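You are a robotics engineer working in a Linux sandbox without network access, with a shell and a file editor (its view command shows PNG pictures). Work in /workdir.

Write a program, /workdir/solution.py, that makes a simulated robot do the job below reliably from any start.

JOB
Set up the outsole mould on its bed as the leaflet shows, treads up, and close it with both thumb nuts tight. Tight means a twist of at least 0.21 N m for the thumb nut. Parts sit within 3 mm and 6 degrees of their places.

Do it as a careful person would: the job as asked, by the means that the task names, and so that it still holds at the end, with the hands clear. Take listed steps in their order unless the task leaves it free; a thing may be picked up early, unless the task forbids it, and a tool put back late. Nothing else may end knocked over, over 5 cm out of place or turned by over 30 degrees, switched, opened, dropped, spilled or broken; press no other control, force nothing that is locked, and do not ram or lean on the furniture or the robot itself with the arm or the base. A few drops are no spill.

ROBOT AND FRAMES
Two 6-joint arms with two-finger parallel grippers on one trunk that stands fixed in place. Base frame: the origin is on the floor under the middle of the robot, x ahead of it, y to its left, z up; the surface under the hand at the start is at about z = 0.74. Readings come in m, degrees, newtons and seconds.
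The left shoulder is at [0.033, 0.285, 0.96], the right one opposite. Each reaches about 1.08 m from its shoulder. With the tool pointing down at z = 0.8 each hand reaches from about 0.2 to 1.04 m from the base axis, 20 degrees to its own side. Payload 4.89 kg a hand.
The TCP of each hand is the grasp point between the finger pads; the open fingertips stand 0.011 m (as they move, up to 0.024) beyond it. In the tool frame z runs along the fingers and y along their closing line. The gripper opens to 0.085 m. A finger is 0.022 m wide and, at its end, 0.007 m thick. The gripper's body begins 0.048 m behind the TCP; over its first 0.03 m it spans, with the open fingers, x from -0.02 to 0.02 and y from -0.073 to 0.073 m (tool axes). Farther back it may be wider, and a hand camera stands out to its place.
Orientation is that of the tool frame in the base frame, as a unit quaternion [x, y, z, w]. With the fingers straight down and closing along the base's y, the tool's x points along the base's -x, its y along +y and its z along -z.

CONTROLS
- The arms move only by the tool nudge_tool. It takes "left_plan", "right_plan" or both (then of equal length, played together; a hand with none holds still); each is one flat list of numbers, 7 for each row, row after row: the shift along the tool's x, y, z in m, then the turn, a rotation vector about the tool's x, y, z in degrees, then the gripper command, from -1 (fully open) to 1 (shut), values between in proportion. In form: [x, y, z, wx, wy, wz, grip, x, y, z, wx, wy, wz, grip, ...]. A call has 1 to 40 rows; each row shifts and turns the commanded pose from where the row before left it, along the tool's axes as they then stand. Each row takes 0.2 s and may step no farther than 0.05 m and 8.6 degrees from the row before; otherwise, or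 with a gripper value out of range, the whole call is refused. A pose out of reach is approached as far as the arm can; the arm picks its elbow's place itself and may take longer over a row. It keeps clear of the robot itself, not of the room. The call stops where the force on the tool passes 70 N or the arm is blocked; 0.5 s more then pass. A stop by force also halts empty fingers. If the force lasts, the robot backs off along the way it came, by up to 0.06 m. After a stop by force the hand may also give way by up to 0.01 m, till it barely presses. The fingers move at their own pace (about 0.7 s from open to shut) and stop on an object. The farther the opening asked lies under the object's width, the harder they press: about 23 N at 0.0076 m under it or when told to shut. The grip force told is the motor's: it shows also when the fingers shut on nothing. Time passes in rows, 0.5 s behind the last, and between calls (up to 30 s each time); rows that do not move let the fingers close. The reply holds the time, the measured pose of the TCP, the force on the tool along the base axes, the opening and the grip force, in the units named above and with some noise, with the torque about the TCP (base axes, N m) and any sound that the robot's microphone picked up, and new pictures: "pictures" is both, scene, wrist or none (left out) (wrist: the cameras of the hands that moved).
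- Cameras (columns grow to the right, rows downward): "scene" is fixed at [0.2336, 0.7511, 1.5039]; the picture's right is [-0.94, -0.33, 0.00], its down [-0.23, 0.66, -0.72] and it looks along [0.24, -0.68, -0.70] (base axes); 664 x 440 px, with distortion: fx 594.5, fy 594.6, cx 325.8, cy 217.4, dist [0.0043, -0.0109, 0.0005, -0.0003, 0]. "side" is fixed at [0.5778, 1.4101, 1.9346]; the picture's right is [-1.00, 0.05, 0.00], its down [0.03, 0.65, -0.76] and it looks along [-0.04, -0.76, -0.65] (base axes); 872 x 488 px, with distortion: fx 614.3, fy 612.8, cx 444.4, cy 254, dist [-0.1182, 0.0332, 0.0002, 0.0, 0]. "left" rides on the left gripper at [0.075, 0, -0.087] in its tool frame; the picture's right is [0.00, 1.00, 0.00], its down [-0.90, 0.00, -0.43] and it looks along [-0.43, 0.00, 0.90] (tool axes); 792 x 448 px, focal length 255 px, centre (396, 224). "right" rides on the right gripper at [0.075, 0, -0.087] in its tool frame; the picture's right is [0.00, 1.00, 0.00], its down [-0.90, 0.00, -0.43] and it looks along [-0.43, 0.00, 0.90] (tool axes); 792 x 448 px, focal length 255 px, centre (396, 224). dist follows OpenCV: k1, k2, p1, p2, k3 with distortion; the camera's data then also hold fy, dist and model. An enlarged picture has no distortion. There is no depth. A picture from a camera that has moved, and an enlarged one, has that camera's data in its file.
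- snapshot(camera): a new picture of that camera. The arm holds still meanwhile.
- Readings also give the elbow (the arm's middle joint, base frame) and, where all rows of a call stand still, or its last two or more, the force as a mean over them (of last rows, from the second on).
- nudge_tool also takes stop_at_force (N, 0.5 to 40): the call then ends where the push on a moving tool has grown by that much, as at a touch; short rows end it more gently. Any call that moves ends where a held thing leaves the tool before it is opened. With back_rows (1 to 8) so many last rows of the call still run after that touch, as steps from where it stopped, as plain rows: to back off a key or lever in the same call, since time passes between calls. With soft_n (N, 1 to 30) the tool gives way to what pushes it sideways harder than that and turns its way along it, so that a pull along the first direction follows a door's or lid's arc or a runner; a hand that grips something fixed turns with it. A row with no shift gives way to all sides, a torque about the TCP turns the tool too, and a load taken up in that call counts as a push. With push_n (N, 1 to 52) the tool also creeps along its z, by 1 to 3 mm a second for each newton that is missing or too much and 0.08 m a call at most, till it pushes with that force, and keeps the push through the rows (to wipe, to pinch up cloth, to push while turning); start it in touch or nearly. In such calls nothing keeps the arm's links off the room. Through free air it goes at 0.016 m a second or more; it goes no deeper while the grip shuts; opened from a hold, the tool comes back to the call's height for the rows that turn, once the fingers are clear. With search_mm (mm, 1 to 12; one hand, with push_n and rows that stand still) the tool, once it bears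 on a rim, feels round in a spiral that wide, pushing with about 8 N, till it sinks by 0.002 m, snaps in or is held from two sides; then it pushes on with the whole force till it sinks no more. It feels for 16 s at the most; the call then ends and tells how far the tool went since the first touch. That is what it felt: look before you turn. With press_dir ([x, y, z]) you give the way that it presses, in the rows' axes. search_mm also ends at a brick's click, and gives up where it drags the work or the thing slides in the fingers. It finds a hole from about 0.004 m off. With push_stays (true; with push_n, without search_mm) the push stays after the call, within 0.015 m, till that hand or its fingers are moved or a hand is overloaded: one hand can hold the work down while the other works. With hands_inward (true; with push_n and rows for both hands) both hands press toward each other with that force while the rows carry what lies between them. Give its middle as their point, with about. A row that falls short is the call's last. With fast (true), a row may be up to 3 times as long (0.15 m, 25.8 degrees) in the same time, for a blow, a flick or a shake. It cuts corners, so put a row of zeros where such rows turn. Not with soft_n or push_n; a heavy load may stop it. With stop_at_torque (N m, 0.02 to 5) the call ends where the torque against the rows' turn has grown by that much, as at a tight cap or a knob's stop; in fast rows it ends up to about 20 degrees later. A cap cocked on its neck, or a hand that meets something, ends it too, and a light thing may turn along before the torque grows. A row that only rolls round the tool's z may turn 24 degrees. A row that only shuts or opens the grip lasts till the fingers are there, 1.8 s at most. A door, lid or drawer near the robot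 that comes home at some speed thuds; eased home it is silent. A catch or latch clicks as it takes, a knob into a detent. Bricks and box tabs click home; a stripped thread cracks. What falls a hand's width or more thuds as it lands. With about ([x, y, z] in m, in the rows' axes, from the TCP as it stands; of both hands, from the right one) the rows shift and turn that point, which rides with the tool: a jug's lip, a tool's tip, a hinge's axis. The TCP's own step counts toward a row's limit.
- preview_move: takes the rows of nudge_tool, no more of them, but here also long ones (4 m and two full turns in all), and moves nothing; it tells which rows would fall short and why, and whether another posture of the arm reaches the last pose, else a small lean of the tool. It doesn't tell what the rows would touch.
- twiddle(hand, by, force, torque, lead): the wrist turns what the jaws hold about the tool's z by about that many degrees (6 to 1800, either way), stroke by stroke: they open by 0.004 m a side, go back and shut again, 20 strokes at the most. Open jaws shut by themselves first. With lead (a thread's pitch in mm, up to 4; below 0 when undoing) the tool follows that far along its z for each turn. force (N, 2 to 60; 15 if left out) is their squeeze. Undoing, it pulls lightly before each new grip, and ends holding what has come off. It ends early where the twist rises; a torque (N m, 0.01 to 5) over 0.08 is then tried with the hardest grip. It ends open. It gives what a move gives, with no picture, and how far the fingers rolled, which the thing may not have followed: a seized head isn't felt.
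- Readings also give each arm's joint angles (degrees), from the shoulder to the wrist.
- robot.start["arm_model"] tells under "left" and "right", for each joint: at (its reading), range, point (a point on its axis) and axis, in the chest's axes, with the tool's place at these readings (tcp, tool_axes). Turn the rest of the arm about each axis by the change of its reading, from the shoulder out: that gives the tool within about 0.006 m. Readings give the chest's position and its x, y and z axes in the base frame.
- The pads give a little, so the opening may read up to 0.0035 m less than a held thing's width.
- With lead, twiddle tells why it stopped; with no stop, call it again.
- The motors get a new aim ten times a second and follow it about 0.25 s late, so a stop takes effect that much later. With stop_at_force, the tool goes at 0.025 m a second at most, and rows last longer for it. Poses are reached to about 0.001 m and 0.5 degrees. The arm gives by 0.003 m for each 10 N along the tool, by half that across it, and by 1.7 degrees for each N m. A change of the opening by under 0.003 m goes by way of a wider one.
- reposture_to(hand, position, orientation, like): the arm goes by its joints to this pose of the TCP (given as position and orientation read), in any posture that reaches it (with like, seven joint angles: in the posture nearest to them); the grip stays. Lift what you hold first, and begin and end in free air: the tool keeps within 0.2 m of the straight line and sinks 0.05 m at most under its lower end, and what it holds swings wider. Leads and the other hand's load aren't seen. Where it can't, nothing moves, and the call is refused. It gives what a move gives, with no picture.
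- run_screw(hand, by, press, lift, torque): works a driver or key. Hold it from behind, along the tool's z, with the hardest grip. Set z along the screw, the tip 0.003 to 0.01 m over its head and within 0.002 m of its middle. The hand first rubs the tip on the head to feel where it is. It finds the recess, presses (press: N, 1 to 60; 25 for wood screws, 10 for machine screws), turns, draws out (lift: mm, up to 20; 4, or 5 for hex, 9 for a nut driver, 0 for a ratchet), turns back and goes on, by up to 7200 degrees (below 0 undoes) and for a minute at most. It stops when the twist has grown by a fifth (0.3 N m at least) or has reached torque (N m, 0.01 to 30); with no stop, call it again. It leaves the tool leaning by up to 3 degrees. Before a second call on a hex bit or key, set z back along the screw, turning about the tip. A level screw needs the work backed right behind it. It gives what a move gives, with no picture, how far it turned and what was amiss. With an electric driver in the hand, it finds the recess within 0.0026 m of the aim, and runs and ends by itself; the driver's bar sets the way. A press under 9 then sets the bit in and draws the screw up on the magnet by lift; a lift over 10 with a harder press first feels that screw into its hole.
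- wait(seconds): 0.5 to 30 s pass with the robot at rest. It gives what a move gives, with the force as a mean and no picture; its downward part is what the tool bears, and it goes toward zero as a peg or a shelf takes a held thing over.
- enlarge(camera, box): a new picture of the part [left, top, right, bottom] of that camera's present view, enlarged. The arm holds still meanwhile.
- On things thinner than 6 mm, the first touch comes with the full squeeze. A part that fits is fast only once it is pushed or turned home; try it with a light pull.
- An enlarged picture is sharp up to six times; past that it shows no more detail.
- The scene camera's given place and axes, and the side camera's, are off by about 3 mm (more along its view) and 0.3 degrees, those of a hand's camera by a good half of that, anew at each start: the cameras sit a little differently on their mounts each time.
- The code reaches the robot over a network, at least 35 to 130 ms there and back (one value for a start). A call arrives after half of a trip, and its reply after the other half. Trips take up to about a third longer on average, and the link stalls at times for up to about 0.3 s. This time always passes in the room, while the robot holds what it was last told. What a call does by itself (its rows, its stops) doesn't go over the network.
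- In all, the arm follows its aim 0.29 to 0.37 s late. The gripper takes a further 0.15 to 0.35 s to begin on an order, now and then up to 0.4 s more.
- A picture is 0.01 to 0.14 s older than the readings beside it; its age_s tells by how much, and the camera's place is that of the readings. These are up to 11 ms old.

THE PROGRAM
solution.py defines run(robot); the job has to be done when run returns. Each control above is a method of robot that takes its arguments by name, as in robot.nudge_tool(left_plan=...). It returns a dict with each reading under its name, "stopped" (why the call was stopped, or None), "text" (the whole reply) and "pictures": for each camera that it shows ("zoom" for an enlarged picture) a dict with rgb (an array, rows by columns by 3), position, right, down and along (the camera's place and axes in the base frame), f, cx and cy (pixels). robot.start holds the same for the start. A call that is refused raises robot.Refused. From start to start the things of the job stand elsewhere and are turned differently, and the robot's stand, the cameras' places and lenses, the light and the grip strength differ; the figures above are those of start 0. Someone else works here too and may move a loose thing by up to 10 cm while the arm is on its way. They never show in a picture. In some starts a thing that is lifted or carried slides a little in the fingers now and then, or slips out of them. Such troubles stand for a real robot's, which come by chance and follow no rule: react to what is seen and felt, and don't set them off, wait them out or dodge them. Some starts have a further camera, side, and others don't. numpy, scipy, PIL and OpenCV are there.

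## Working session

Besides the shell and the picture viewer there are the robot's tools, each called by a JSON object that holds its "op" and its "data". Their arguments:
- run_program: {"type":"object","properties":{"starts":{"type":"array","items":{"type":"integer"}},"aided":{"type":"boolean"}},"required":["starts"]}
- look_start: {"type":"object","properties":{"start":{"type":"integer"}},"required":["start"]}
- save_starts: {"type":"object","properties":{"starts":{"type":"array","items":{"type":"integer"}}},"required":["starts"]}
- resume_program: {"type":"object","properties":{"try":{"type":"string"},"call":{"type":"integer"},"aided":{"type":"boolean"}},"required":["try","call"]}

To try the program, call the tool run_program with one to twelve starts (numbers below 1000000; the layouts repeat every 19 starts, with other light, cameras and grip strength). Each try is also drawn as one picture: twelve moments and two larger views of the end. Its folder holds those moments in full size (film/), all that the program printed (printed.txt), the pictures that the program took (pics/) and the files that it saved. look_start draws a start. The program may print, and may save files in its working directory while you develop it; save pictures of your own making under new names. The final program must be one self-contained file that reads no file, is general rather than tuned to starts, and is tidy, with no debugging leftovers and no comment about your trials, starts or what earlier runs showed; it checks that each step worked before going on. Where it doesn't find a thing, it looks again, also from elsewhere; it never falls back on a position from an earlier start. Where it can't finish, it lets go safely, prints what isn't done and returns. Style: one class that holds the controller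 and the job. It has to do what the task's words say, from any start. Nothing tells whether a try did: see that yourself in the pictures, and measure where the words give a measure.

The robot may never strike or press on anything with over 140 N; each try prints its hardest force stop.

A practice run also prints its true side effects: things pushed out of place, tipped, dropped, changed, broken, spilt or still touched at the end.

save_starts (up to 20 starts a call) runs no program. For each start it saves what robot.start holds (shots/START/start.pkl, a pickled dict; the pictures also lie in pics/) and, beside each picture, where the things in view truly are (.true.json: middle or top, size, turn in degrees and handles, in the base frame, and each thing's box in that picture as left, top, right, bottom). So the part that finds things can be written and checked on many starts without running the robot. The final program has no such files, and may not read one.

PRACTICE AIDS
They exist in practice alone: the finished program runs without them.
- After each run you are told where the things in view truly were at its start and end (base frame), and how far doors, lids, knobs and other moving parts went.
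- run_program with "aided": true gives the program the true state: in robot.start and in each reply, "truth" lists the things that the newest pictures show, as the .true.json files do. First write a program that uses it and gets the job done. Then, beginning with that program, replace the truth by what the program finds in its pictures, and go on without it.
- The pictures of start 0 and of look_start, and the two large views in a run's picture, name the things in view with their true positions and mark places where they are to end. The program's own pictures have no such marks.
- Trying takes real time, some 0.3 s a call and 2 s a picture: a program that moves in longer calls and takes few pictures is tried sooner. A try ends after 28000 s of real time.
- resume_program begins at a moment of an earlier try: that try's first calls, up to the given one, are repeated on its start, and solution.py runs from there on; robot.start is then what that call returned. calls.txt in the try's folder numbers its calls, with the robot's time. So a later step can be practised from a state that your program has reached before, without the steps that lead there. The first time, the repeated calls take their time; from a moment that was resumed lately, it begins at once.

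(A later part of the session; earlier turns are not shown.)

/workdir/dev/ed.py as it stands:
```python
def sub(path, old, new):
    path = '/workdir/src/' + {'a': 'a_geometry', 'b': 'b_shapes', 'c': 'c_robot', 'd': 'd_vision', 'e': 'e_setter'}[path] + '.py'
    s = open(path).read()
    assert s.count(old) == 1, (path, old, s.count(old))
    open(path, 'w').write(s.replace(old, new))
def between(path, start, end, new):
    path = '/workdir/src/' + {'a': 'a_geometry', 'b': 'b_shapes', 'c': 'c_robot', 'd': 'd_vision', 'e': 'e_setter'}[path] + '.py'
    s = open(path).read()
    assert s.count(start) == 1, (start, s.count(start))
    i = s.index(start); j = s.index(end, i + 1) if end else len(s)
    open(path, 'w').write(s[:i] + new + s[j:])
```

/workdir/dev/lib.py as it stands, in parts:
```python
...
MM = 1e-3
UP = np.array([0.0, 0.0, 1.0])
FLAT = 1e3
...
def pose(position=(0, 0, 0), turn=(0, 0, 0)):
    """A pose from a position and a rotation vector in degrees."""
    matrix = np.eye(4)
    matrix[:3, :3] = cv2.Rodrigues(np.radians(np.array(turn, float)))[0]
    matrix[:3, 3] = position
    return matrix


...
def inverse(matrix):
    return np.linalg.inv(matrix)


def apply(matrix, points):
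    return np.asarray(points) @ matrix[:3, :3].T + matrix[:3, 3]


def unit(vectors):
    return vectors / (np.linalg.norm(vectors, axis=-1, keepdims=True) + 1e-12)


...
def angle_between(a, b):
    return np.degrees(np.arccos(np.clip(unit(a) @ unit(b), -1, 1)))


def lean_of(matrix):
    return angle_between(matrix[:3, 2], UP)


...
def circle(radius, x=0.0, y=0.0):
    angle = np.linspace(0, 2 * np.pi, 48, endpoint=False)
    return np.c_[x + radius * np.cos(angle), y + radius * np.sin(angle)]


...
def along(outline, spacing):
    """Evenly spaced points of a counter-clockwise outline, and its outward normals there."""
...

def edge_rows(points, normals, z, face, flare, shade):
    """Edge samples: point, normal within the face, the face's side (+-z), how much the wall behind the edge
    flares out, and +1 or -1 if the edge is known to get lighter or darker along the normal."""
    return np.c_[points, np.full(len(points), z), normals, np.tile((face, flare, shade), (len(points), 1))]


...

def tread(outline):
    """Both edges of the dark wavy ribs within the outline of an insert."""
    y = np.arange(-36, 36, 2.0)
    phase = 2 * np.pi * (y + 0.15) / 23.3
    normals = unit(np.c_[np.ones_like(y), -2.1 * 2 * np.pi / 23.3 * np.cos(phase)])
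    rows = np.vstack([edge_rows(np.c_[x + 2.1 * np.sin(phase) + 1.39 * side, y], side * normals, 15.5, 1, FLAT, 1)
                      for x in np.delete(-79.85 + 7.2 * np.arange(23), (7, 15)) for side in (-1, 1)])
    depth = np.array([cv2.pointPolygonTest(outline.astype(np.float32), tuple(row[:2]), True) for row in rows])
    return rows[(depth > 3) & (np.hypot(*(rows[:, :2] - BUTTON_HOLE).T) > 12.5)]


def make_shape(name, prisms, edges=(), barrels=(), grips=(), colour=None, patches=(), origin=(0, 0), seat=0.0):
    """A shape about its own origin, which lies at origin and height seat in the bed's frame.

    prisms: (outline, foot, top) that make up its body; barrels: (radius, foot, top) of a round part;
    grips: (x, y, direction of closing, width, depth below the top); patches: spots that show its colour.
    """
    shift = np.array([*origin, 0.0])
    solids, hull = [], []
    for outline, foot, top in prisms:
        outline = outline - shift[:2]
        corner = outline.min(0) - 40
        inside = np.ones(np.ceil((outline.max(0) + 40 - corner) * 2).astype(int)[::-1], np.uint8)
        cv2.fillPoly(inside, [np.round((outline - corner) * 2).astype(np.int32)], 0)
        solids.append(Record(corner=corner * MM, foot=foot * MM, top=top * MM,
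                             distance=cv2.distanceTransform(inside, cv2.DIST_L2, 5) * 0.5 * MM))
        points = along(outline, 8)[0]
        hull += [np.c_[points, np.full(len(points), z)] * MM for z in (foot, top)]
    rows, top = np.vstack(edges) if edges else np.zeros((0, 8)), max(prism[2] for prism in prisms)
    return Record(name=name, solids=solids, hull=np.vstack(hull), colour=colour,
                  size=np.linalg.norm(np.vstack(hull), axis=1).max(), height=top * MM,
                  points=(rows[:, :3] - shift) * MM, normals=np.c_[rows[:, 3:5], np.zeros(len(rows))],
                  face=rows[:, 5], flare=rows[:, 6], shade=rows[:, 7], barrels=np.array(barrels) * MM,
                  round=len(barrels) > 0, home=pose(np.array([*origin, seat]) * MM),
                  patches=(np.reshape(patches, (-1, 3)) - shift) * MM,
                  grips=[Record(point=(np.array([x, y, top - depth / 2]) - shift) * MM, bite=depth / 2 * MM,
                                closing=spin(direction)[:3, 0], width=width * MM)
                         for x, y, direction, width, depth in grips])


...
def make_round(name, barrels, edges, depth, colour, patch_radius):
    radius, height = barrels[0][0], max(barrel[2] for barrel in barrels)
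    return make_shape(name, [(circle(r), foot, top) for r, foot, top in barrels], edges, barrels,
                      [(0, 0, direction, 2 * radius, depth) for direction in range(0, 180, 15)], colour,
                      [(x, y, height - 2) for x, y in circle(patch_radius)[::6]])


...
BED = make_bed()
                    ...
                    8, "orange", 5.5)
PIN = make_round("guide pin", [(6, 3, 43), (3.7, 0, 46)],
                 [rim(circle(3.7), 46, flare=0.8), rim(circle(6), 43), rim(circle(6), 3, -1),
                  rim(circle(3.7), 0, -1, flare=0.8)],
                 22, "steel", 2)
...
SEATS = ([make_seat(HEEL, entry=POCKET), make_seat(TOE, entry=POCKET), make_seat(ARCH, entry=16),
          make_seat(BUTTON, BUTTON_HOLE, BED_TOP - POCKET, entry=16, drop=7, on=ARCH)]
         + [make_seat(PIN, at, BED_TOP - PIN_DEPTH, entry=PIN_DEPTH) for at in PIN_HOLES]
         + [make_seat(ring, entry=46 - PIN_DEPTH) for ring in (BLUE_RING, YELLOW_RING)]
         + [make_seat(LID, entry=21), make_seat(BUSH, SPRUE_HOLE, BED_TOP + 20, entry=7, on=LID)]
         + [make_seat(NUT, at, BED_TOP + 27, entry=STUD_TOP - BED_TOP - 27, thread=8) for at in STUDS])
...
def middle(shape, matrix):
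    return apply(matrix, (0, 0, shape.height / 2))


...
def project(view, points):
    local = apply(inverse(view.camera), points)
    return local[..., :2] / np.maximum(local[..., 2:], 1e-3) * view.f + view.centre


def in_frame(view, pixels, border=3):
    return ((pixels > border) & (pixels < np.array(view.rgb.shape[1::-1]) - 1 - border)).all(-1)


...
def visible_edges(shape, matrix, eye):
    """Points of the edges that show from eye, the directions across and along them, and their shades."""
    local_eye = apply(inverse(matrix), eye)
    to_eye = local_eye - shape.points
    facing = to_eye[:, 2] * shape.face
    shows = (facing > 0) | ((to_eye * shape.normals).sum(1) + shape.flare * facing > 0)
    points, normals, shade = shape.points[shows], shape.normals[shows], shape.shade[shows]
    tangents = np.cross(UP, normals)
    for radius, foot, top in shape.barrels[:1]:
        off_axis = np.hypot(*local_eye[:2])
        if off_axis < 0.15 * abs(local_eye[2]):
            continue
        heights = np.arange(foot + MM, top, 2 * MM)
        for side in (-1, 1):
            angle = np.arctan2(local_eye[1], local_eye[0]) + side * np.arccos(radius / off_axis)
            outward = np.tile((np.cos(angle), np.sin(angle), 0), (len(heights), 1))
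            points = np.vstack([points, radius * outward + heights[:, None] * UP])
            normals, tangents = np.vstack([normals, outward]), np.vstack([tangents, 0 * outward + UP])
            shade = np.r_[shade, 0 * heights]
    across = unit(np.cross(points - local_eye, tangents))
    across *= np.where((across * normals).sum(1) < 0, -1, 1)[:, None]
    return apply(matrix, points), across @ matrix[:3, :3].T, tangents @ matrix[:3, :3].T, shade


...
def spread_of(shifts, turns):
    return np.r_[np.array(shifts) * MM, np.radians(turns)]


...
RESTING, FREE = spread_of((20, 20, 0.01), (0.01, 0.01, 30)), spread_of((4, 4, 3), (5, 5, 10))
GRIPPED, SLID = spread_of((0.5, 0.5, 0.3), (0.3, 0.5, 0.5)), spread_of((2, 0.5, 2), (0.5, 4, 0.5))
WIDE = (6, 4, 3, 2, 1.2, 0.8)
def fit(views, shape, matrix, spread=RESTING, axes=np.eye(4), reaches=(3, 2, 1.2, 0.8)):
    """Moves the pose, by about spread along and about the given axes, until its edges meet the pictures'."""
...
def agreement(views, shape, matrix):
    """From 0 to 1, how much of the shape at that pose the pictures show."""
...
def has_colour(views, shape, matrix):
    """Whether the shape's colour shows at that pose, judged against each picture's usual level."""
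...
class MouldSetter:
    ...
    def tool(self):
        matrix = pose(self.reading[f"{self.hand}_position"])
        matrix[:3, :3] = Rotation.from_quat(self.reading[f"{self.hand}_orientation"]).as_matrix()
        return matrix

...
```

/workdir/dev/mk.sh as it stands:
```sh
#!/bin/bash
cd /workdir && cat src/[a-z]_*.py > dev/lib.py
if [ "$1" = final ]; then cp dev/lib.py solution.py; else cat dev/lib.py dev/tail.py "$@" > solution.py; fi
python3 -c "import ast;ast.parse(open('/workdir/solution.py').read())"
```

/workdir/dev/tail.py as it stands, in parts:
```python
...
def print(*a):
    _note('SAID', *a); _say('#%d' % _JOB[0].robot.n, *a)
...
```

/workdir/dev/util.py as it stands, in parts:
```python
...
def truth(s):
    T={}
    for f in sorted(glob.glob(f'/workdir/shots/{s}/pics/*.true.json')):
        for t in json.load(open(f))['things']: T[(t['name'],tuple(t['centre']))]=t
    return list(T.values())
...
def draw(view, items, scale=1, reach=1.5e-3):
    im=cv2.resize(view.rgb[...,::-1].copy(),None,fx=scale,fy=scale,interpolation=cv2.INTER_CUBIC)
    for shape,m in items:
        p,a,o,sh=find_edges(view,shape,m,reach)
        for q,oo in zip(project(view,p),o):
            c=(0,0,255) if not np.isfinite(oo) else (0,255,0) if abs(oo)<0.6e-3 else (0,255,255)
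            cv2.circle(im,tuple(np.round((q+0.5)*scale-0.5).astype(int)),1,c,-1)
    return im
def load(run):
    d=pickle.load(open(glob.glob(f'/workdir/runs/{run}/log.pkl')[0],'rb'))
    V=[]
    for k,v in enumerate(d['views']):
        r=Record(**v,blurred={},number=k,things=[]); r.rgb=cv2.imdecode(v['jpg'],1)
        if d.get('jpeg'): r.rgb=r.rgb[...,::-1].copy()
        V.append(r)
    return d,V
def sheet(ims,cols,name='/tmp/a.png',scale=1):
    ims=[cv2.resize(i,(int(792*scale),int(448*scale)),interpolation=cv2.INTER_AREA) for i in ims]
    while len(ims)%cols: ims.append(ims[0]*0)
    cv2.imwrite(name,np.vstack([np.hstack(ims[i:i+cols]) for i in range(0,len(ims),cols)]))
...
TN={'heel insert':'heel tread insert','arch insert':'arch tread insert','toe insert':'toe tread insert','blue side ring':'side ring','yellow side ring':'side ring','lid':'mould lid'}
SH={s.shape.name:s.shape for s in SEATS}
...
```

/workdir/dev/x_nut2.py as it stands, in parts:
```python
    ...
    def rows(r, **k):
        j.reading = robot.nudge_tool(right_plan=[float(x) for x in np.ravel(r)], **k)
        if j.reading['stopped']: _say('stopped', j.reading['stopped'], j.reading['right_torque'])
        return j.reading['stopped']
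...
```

View /tmp/a.png

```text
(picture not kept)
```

```bash
cd /workdir/dev; python3 -c "
from util import *
d,V=load('013_start15')
c=np.array([0.538,0.086,0.771])
ims=[]
for k in list(range(87,89))+list(range(105,126)):
    v=V[k]; p=project(v,c[None])[0]; dist=np.linalg.norm(c-v.camera[:3,3]); s=v.f/dist/1000
    if in_frame(v,p[None],20)[0] and s>2:
        print(k,round(s,1),v.by[1:3])
        M=np.array([[8/s,0,250-p[0]*8/s],[0,8/s,200-p[1]*8/s]])
        ims.append(cv2.warpAffine(v.rgb[...,::-1],M,(500,400),flags=cv2.INTER_CUBIC))
ims=ims[:6]
while len(ims)%3: ims.append(ims[0]*0)
cv2.imwrite('/tmp/a.png',np.vstack([np.hstack(ims[i:i+3]) for i in range(0,len(ims),3)]))
"
```

```text
87 7.0 ['look_round', 'fill']
88 7.0 ['look_round', 'fill']
105 2.0 ['look_round', 'hunt']
106 2.3 ['look_round', 'hunt']
114 6.8 ['look_round', 'hunt']
125 5.9 ['check_hold', 'put']
```

View /tmp/a.png

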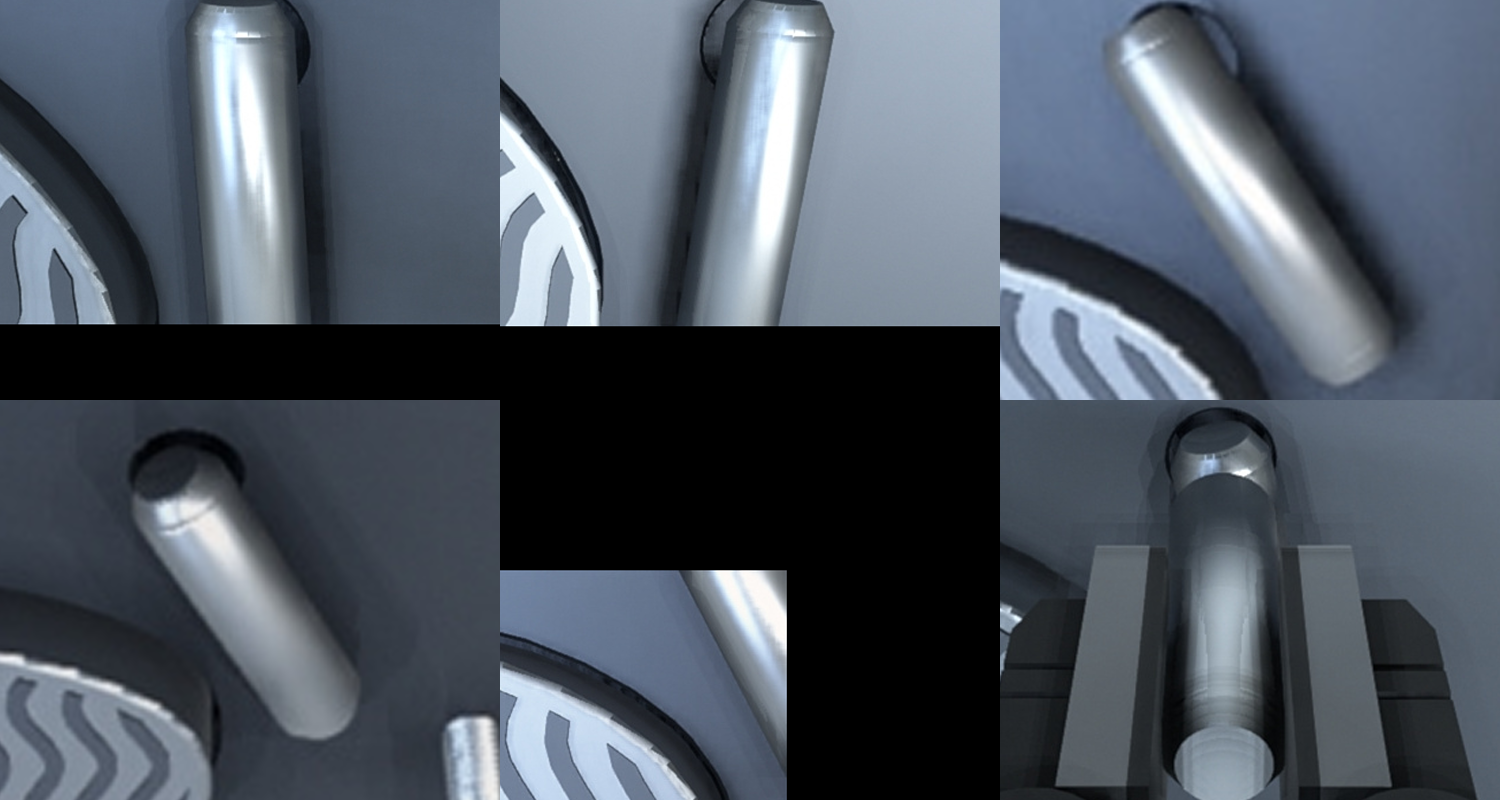

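```bash
cd /workdir/dev; cat > t11.py <<'EOF'
from util import *
d,V=load('013_start15')
def rect(v,m,S=12):
    eye=apply(inverse(m),v.camera[:3,3]); a=unit(np.cross(UP,eye))
    z,x=np.meshgrid(np.arange(-4,50,1/S),np.arange(-9,9,1/S))
    P=apply(m,(x[...,None]*a+z[...,None]*UP)*MM)
    im=cv2.remap(v.rgb[...,::-1].copy(),project(v,P).astype(np.float32),None,cv2.INTER_CUBIC)
    for zz in range(0,47,2): cv2.line(im,(int((zz+4)*S),0),(int((zz+4)*S),10 if zz%10 else 20),(0,255,255),1)
    cv2.putText(im,'%d %.0f'%(v.number,angle_between(eye-23*MM*UP,UP)),(5,40),0,0.6,(0,0,255),1)
    return im
ims=[]
m=pose((0.538,0.086,0.771),(0,0,29))@pose(turn=(0,90,0))@pose((0,0,-0.023))
vs=[V[k] for k in (87,88,105,106,107)]
m=fit(vs,PIN,m,FREE,reaches=WIDE); print(middle(PIN,m),agreement(vs,PIN,m))
ims+=[rect(v,m) for v in vs]
for v in V[-45:]:
    T=v.truth[0]; T=T['things'] if isinstance(T,dict) else T
    for t in T:
        if t['name']=='guide pin' and t['tilt']>80:
            c=np.array(t['centre']); s=v.f/np.linalg.norm(c-v.camera[:3,3])/1000
            if s>1.3 and in_frame(v,project(v,c[None]),40)[0]: print(v.number,s,t['centre'],t['yaw'])
cv2.imwrite('/tmp/a.png',np.vstack(ims))
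EOF
python3 t11.py
```

```text
[0.54 0.09 0.77] 0.5218508997429306
286 1.6746431392356422 [0.745, -0.338, 0.746] -94.0
299 5.757451285113877 [0.745, -0.338, 0.746] -94.0
300 6.022927297370399 [0.745, -0.338, 0.746] -94.0
301 6.257571253757965 [0.745, -0.338, 0.746] -94.0
317 5.745778149573418 [0.745, -0.338, 0.746] -94.0
318 6.011536243743354 [0.745, -0.338, 0.746] -94.0
319 6.297186958026434 [0.745, -0.338, 0.746] -94.0
```

View /tmp/a.png

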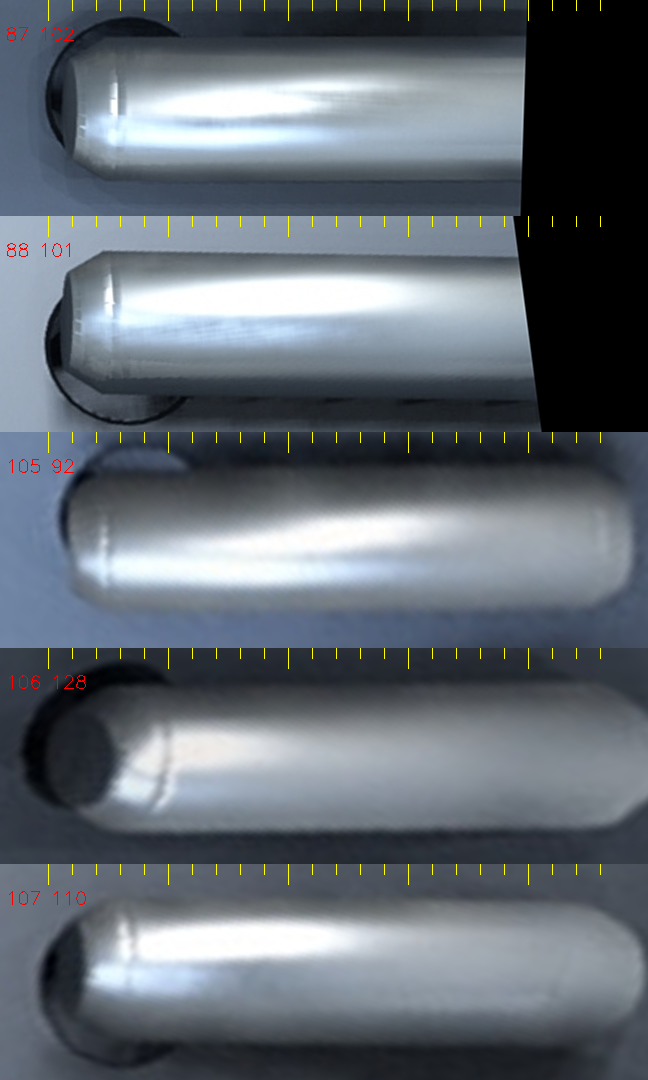

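```bash
cd /workdir/dev; cat > t11.py <<'EOF'
from util import *
d,V=load('013_start15')
m=pose((0.745,-0.338,0.746),(0,0,-4))@pose(turn=(0,90,0))@pose((0,0,-0.023))
vs=[V[k] for k in (299,300,301)]
best=max((fit(vs,PIN,pose((0.745,-0.338,0.746),(0,0,y))@pose(turn=(0,90,0))@pose((0,0,-0.023)),FREE,reaches=WIDE) for y in range(0,180,10)),key=lambda m:agreement(vs,PIN,m))
m=best; print(middle(PIN,m)*1e3,lean_of(m),agreement(vs,PIN,m),has_colour(vs,PIN,m))
ims=[draw(v,[(PIN,m)]) for v in vs]
for k in (302,305,308,311,314,320):
    ims.append(V[k].rgb[...,::-1]); print(k,V[k].by[:3])
sheet(ims,3,scale=0.66)
EOF
python3 t11.py
```

```text
[ 744.68 -338.29  745.82] 90.37956010997422 0.7631578947368421 True
302 ['view_from', 'look_round', 'hunt']
305 ['view_from', 'look_round', 'hunt']
308 ['view_from', 'look_round', 'hunt']
311 ['view_from', 'look_round', 'hunt']
314 ['view_from', 'look_round', 'hunt']
320 ['view_from', 'look_round', 'hunt']
```

View /tmp/a.png

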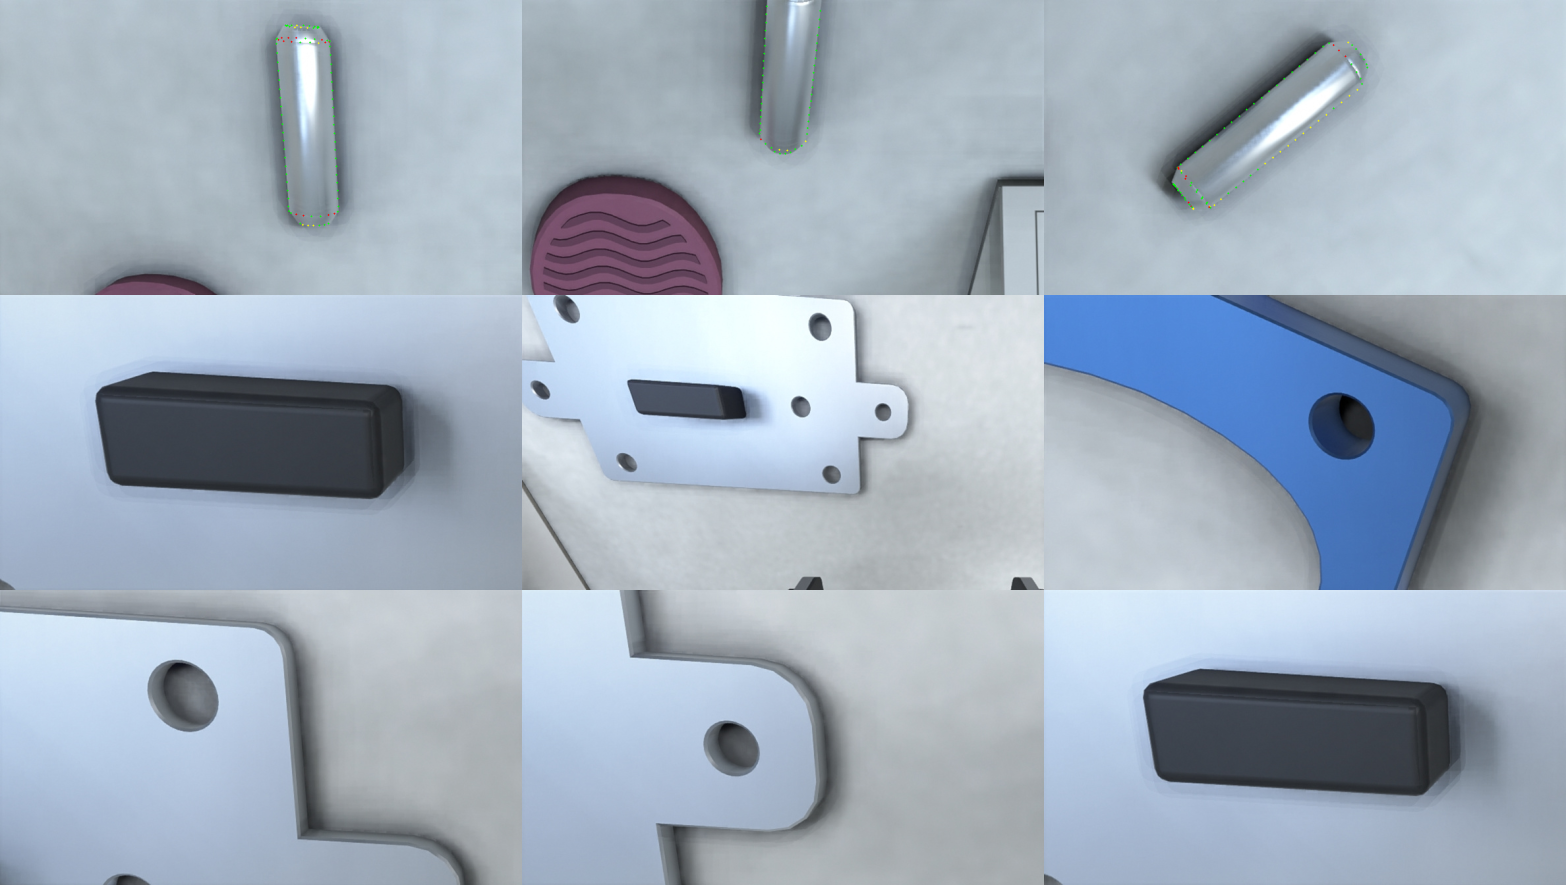

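```bash
cd /workdir/dev; cat >> util.py <<'EOF'

def things(v):
    if not v.truth: return []
    T=v.truth[0]; return T['things'] if isinstance(T,dict) else T
def true_of(v,name,near):
    c=[t for t in things(v) if t['name']==TN.get(name,name)]
    return min(c,key=lambda t:np.linalg.norm(np.array(t['centre'])-near)) if c else None
R13=['013_start%d'%s for s in (1,2,4,7,10,13,15,17)]
EOF
cat > t12.py <<'EOF'
from util import *
for run in R13:
    d,V=load(run); n=0
    prev=None
    for k,v in enumerate(V[:-1]):
        if 'reach' in v.by[:4]: prev=None
        if 'check_hold' in v.by[:4] and v.held:
            n+=1
            sh=SH[v.held[0]]; m=v.tool@v.held[1]
            t=true_of(v,sh.name,middle(sh,m))
            if t is None: continue
            loc=apply(inverse(v.tool),np.array(t['centre']))*1e3
            base=apply(v.held[1],(0,0,sh.height/2))*1e3 if prev is None else prev
            nxt=V[k+1].held
            meas=(apply(nxt[1],(0,0,sh.height/2))-apply(v.held[1],(0,0,sh.height/2)))*1e3 if nxt else None
            if np.linalg.norm(loc-base)>2 or abs(t['tilt']-lean_of(m))>2.5 or (meas is not None and np.linalg.norm(meas)>2):
                print(run[4:],k,sh.name,v.by[2],'toollean %.0f'%(180-lean_of(v.tool)),'true d',loc-base,'tilt',t['tilt'],'believed %.0f'%lean_of(m),'meas',meas, None if nxt is None else '%.0f'%lean_of(v.tool@nxt[1]))
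            prev=loc
    print(run,n)
EOF
python3 t12.py; cd ..; grep -h "SAID" runs/013_start*/log.txt | sort | uniq -c | sort -rn | cut -c1-130
```

```text
start1 120 size button put toollean 3 true d [-0.23  0.42 -0.11] tilt 3 believed 0 meas None None
start1 134 guide pin pick toollean 0 true d [0.44 1.36 9.5 ] tilt 0 believed 0 meas [1.9  0.66 3.96] 4
start1 135 guide pin put toollean 4 true d [-0.32 -0.32  0.08] tilt 4 believed 0 meas [0.82 0.17 1.74] 5
start1 151 yellow side ring put toollean 0 true d [0.98 0.69 4.01] tilt 4 believed 0 meas [0.99 0.15 4.36] 4
start1 205 sprue bush pick toollean 0 true d [-0.16 -2.2   0.4 ] tilt 1 believed 0 meas [ 0.25 -2.08  0.07] 0
start1 236 thumb nut pick toollean 0 true d [-0.17  2.08  0.4 ] tilt 0 believed 0 meas [0.09 1.53 0.06] 0
013_start1 41
start2 37 toe insert pick toollean 0 true d [ 2.78 -0.17  1.71] tilt 2 believed 0 meas [3.69 0.28 0.78] 1
start2 65 size button put toollean 0 true d [-0.52 -0.06  0.2 ] tilt 1 believed 0 meas [-1.57  0.23  2.41] 1
013_start2 33
013_start4 30
013_start7 35
start10 39 toe insert put toollean 34 true d [-0.13 -0.43  0.89] tilt 4 believed 0 meas None None
013_start10 43
start13 32 heel insert pick toollean 0 true d [ 1.12 -2.   -0.2 ] tilt 0 believed 0 meas [ 0.26 -0.99 -0.41] 0
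013_start13 34
start15 50 heel insert pick toollean 0 true d [-0.02  2.35  0.42] tilt 0 believed 0 meas [-0.34  1.81 -0.21] 0
start15 83 guide pin pick toollean 15 true d [-0.34 -0.45  0.12] tilt 0 believed 0 meas [-2.07  0.09  3.3 ] 1
start15 84 guide pin put toollean 14 true d [ 0.13  0.28 -0.43] tilt 1 believed 0 meas [-4.62  0.19  2.03] 7
start15 85 guide pin put toollean 22 true d [0.41 0.24 0.8 ] tilt 7 believed 0 meas [-1.82 -0.03  2.46] 1
start15 86 guide pin put toollean 21 true d [-0.93 -0.02 -0.44] tilt 6 believed 0 meas None None
start15 162 guide pin put toollean 0 true d [-0.24  0.04  0.  ] tilt 0 believed 0 meas [-1.58  0.02  2.4 ] 2
013_start15 26
start17 161 guide pin pick toollean 30 true d [-0.56  0.38 -0.67] tilt 90 believed 90 meas [-2.    0.2   2.72] 92
start17 234 sprue bush pick toollean 45 true d [-0.3   0.11 -0.03] tilt 90 believed 90 meas [ 1.92  0.03 -0.56] 97
start17 235 sprue bush put toollean 52 true d [-0.82 -0.46  1.35] tilt 10 believed 0 meas [-4.14  0.11  4.36] 11
start17 287 thumb nut pick toollean 0 true d [-1.68 -0.12  0.2 ] tilt 180 believed 0 meas [-2.05 -0.28  5.86] 0
start17 288 thumb nut put toollean 0 true d [-0.55 -0.04  0.42] tilt 180 believed 0 meas None None
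start17 317 thumb nut pick toollean 1 true d [-0.67 -0.06 -5.98] tilt 178 believed 2 meas [-0.37  0.17 -0.01] 3
start17 318 thumb nut put toollean 2 true d [-0.76  0.1   0.16] tilt 180 believed 0 meas None None
start17 377 thumb nut pick toollean 2 true d [-0.45 -0.05 -4.75] tilt 177 believed 3 meas [-0.22 -0.2   0.05] 3
start17 378 thumb nut put toollean 2 true d [-0.26 -0.36 -0.47] tilt 179 believed 0 meas None None
013_start17 41
     14    SAID Looking again: there is no way to grip the thumb nut.
     11    SAID Looking again: the thumb nut does not sit in its place.
      5   SAID Not done: the thumb nut is not in its place.
      4   SAID Stopping: there is no way to grip the thumb nut.
      4    SAID Looking again: there is no way to grip the guide pin.
      3    SAID Looking again: the thumb nut does not run down its stud.
      3    SAID Looking again: the guide pin does not sit in its place.
      3    SAID Looking again: the guide pin does not go down into its place.
      2   SAID The mould is set up and closed.
      2    SAID Looking again: the thumb nut slipped out of the fingers.
      2    SAID Looking again: the sprue bush slipped out of the fingers.
      2    SAID Looking again: the size button cannot be set down as it is held.
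      2    SAID Looking again: the heel insert slipped out of the fingers.
      2    SAID Looking again: the guide pin is no longer where it was.
      2    SAID Looking again: the arch insert is not between the fingers.
      1   SAID Stopping: there is no way to grip the guide pin.
      1   SAID Stopping: the thumb nut does not sit in its place.
      1   SAID Not done: the guide pin is not in its place; the guide pin is not in its place; the blue side ring is not in its pl
      1    SAID Looking again: there is no free way for the hand.
      1    SAID Looking again: the toe insert cannot be set down as it is held.
      1    SAID Looking again: the thumb nut does not go down into its place.
      1    SAID Looking again: the sprue bush cannot be set down as it is held.
      1    SAID Looking again: the size button is not between the fingers.
      1    SAID Looking again: the lid slipped out of the fingers.
      1    SAID Looking again: the heel insert cannot be set down as it is held.
```

```bash
cd /workdir/dev; cp -r ../src ../src_v2; cat > e1.py <<'EOF'
from ed import *
between('b','def edge_rows(','def tread(','''def edge_rows(points, normals, z, face, flare, shade, soft=False):
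    """Edge samples: point, normal within the face, the face's side (+-z), how much the wall behind the edge
    flares out, +1 or -1 if the edge is known to get lighter or darker along the normal, and whether it is soft."""
    return np.c_[points, np.full(len(points), z), normals, np.tile((face, flare, shade, soft), (len(points), 1))]


def rim(outline, z, face=1, shade=0, spacing=2.0, flare=0.0):
    return edge_rows(*along(outline, spacing), z, face, flare, shade)


def shoulder(outline, z, face, flare):
    """The soft edge between a wall and its chamfer, which shows only in outline."""
    return edge_rows(*along(outline, 1.2), z, face, flare, 0, soft=True)


def mark(outline, z, face=1, shade=0, spacing=2.0):
    """An edge within a face, which shows only from that side."""
    return rim(outline, z, face, shade, spacing, FLAT)


''')
sub('b','np.zeros((0, 8))','np.zeros((0, 9))')
sub('b','''shade=rows[:, 7], barrels=np.array(barrels) * MM,
                  round=len(barrels) > 0, home''','''shade=rows[:, 7], soft=rows[:, 8] > 0,
                  barrels=np.array(barrels) * MM, round=len(barrels) > 0, home''')
between('b','PIN = make_round(','BUSH =','''PIN = make_round("guide pin", [(6, 3, 43), (4, 0, 46)],
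                 [rim(circle(4), 46, flare=0.67), shoulder(circle(6), 43, 1, 0.67),
                  rim(circle(4), 0, -1, flare=0.67), shoulder(circle(6), 3, -1, 0.67)], 22, "steel", 2)
''')
sub('d','''    facing = to_eye[:, 2] * shape.face
    shows = (facing > 0) | ((to_eye * shape.normals).sum(1) + shape.flare * facing > 0)
''','''    face, wall = to_eye[:, 2] * shape.face, (to_eye * shape.normals).sum(1)
    flared = wall + shape.flare * face
    shows = np.where(shape.soft, wall * flared < 0, (face > 0) | (flared > 0))
''')
EOF
python3 e1.py; ./mk.sh; cat > t13.py <<'EOF'
from util import *
import lib
sets=[]
for run in R13:
    d,V=load(run)
    for k,v in enumerate(V[:-1]):
        if 'check_hold' in v.by[:4] and v.held and v.held[0]=='guide pin':
            m=v.tool@v.held[1]; t=true_of(v,'guide pin',middle(PIN,m))
            if np.linalg.norm(np.array(t['centre'])-middle(PIN,m))<1.3e-3 and abs(t['tilt']-lean_of(m))<2:
                v.blurred={}; sets.append(('hold',[v],m,GRIPPED,v.tool))
        if v.by[1:3]==['look_round','fill'] and V[k+1].by[1:3]==['look_round','fill'] and 'guide pin' in [p[0] for p in v.parts]:
            for s in SEATS[4:8]:
                m=v.bed@s.pose
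                if np.linalg.norm(project(v,middle(PIN,m)[None])[0]-(396,224))<120 and v.f>900:
                    t=true_of(v,'guide pin',middle(PIN,m))
                    if t and np.linalg.norm(np.array(t['centre'])-middle(PIN,m))<1.3e-3:
                        for w in (v,V[k+1]): w.things=[(BED,v.bed)]
                        sets.append(('sits',[v,V[k+1]],m,spread_of((2,2,2),(2,2,2)),np.eye(4)))
    if run=='013_start15':
        sets.append(('lying',[V[k] for k in (299,300,301)],pose((0.7447,-0.3383,0.746),(0,0,-4))@pose(turn=(0,90,0))@pose((0,0,-0.023)),FREE,np.eye(4)))
    del V
pickle.dump(sets,open('/tmp/pins.pkl','wb'))
print(Counter(s[0] for s in sets))
for rt,zs,r in [(3.7,3,6),(4,3,6),(4.2,3,6),(4,3.5,6),(4,2.6,6),(4,3,5.9),(4,3.3,5.9)]:
    fl=(6-rt)/zs
    P=make_round("guide pin", [(r, zs, 46-zs), (rt, 0, 46)],[rim(circle(rt), 46, flare=fl), shoulder(circle(r), 46-zs, 1, fl),rim(circle(rt), 0, -1, flare=fl), shoulder(circle(r), zs, -1, fl)], 22, "steel", 2)
    out={}
    for kind,vs,m,sp,ax in sets:
        f=fit(vs,P,m,sp,ax); out.setdefault(kind,[]).append((agreement(vs,P,f),(middle(P,f)-middle(P,m))[2]*1e3))
        for v in vs: v.blurred={}
    print(rt,zs,r,{k:(np.percentile(np.array(o)[:,0],(0,10,50)),np.percentile(np.array(o)[:,1],(0,50,100))) for k,o in out.items()})
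EOF
python3 t13.py
```

```text
Counter({'hold': 61, 'sits': 32, 'lying': 1})
3.7 3 6 {'hold': (array([0.73, 0.78, 0.83]), array([-0.26, -0.02,  0.1 ])), 'sits': (array([0.69, 0.71, 0.75]), array([-2.23, -1.17, -0.37])), 'lying': (array([0.84, 0.84, 0.84]), array([-0.2, -0.2, -0.2]))}
4 3 6 {'hold': (array([0.76, 0.82, 0.89]), array([-0.2 , -0.04,  0.15])), 'sits': (array([0.75, 0.76, 0.79]), array([-1.89, -1.21, -0.1 ])), 'lying': (array([0.85, 0.85, 0.85]), array([-0.25, -0.25, -0.25]))}
4.2 3 6 {'hold': (array([0.78, 0.82, 0.93]), array([-0.19, -0.06,  0.17])), 'sits': (array([0.7 , 0.73, 0.76]), array([-1.57, -0.85,  0.01])), 'lying': (array([0.86, 0.86, 0.86]), array([-0.3, -0.3, -0.3]))}
4 3.5 6 {'hold': (array([0.77, 0.82, 0.89]), array([-0.21, -0.04,  0.19])), 'sits': (array([0.76, 0.78, 0.8 ]), array([-1.67, -0.93,  0.18])), 'lying': (array([0.88, 0.88, 0.88]), array([-0.23, -0.23, -0.23]))}
4 2.6 6 {'hold': (array([0.77, 0.8 , 0.9 ]), array([-0.19, -0.05,  0.12])), 'sits': (array([0.7 , 0.74, 0.79]), array([-2.17, -1.33, -0.42])), 'lying': (array([0.85, 0.85, 0.85]), array([-0.25, -0.25, -0.25]))}
4 3 5.9 {'hold': (array([0.72, 0.81, 0.91]), array([-0.21, -0.04,  0.18])), 'sits': (array([0.73, 0.75, 0.77]), array([-1.85, -1.06,  0.07])), 'lying': (array([0.89, 0.89, 0.89]), array([-0.26, -0.26, -0.26]))}
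4 3.3 5.9 {'hold': (array([0.75, 0.81, 0.89]), array([-0.21, -0.04,  0.19])), 'sits': (array([0.73, 0.76, 0.79]), array([-1.68, -0.89,  0.03])), 'lying': (array([0.89, 0.89, 0.89]), array([-0.27, -0.27, -0.27]))}
```

```bash
cd /workdir/dev; cat > t14.py <<'EOF'
from util import *
sets=pickle.load(open('/tmp/pins.pkl','rb'))
ims=[]
for kind,vs,m,sp,ax in [s for s in sets if s[0]=='sits'][::8]:
    for v in vs:
        p=project(v,middle(PIN,m)[None])[0].astype(int)*2
        im=draw(v,[(PIN,m)],2); im=cv2.copyMakeBorder(im,300,300,300,300,0)
        ims.append(im[p[1]+300-280:p[1]+300+200,p[0]+300-190:p[0]+300+190])
cv2.imwrite('/tmp/a.png',np.vstack([np.hstack(ims[i:i+4]) for i in (0,4)]))
EOF
python3 t14.py
```

```text
(no output)
```

View /tmp/a.png

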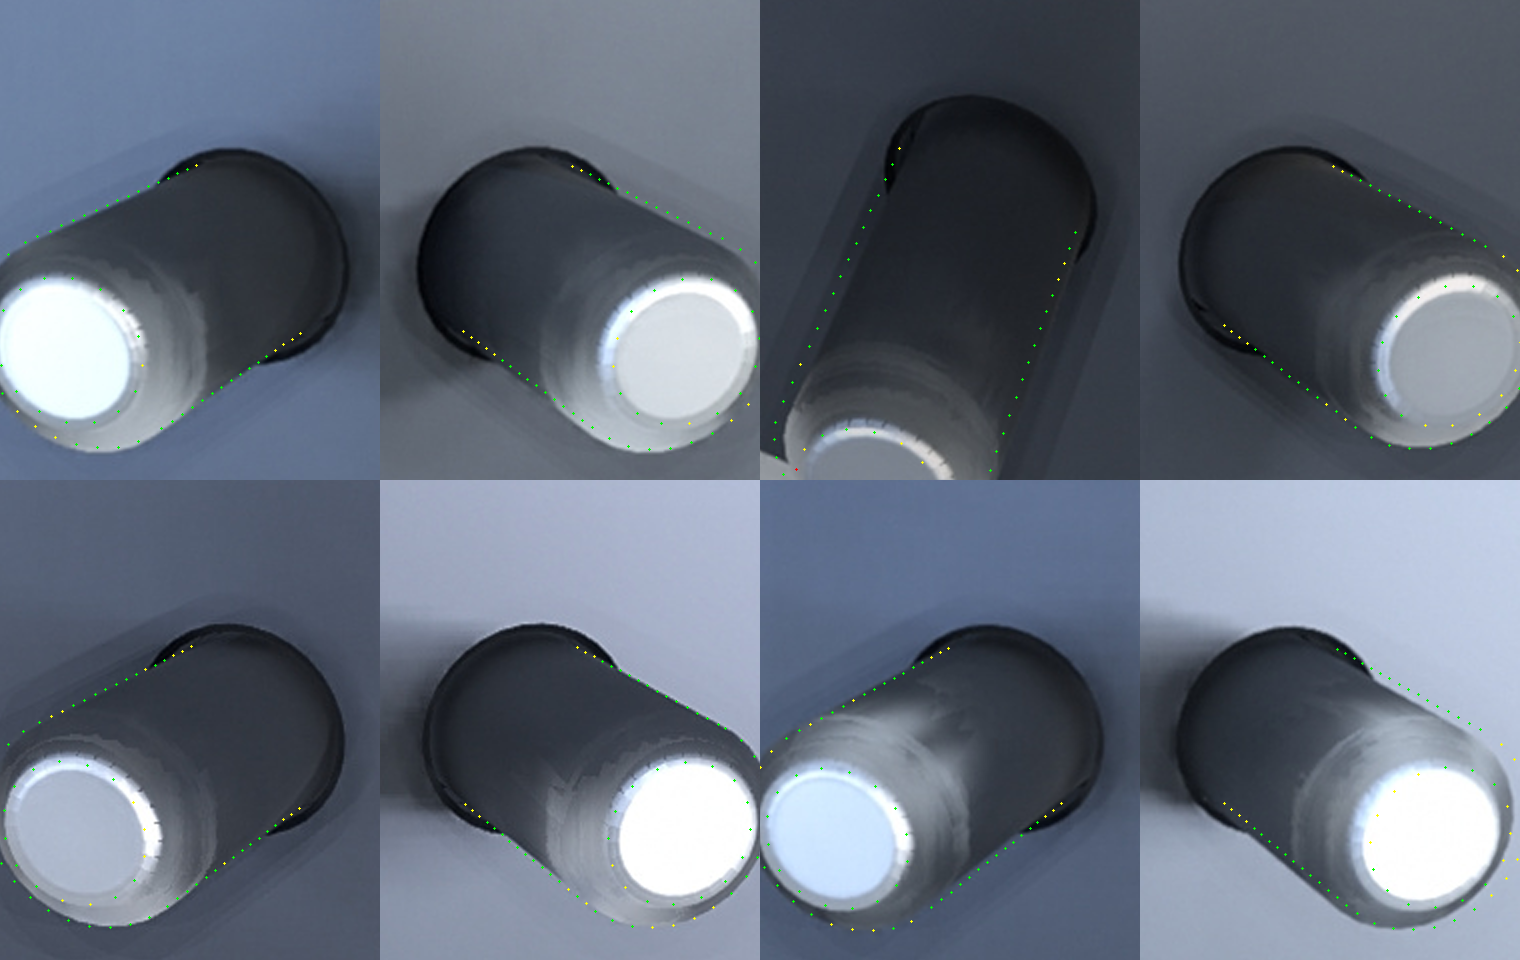

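```bash
cd /workdir/dev; cat > t14.py <<'EOF'
from util import *
sets=pickle.load(open('/tmp/pins.pkl','rb'))
for rt,zt,zs,r in [(4.25,0.4,3.5,5.9),(4.25,0.4,3.8,5.9),(4.1,0.3,3.6,5.95),(4.25,0.6,3.5,5.9),(4.1,0.5,3.5,5.9)]:
    fl=0.6
    P=make_round("guide pin", [(r, zs, 46-zs), (rt, 0, 46)],[rim(circle(rt), 46-zt, flare=fl), shoulder(circle(r), 46-zs, 1, fl),rim(circle(rt), zt, -1, flare=fl), shoulder(circle(r), zs, -1, fl)], 22, "steel", 2)
    out={}
    for kind,vs,m,sp,ax in sets:
        f=fit(vs,P,m,sp,ax); out.setdefault(kind,[]).append((agreement(vs,P,f),(middle(P,f)-middle(P,m))[2]*1e3))
        for v in vs: v.blurred={}
    print(rt,zt,zs,r,*['%s %s %s'%(k,np.percentile(np.array(o)[:,0],(0,10,50)),np.percentile(np.array(o)[:,1],(0,50,100))) for k,o in out.items()])
EOF
python3 t14.py
python3 -c "
from util import *
ims=[]
for run in ('013_start4','013_start13'):
    d,V=load(run)
    for k,v in enumerate(V):
        if v.held and v.held[0]=='size button' and len(ims)%3==0: ims+=[V[k-1].rgb[...,::-1],v.rgb[...,::-1],V[k+2].rgb[...,::-1]]; break
sheet(ims,3,scale=0.66)"
```

```text
4.25 0.4 3.5 5.9 hold [0.78 0.83 0.92] [-0.12 -0.01  0.19] sits [0.7  0.72 0.75] [-1.08 -0.27  0.66] lying [0.82 0.82 0.82] [-0.27 -0.27 -0.27]
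4.25 0.4 3.8 5.9 hold [0.81 0.83 0.93] [-0.12 -0.    0.21] sits [0.7  0.72 0.75] [-1.01 -0.21  0.64] lying [0.81 0.81 0.81] [-0.26 -0.26 -0.26]
4.1 0.3 3.6 5.95 hold [0.79 0.83 0.91] [-0.13 -0.02  0.19] sits [0.73 0.77 0.78] [-1.29 -0.59  0.27] lying [0.83 0.83 0.83] [-0.2 -0.2 -0.2]
4.25 0.6 3.5 5.9 hold [0.78 0.81 0.91] [-0.1   0.02  0.21] sits [0.69 0.72 0.75] [-0.94 -0.16  0.62] lying [0.8 0.8 0.8] [-0.31 -0.31 -0.31]
4.1 0.5 3.5 5.9 hold [0.78 0.82 0.91] [-0.1   0.01  0.18] sits [0.73 0.74 0.77] [-1.17 -0.51  0.6 ] lying [0.81 0.81 0.81] [-0.26 -0.26 -0.26]
```

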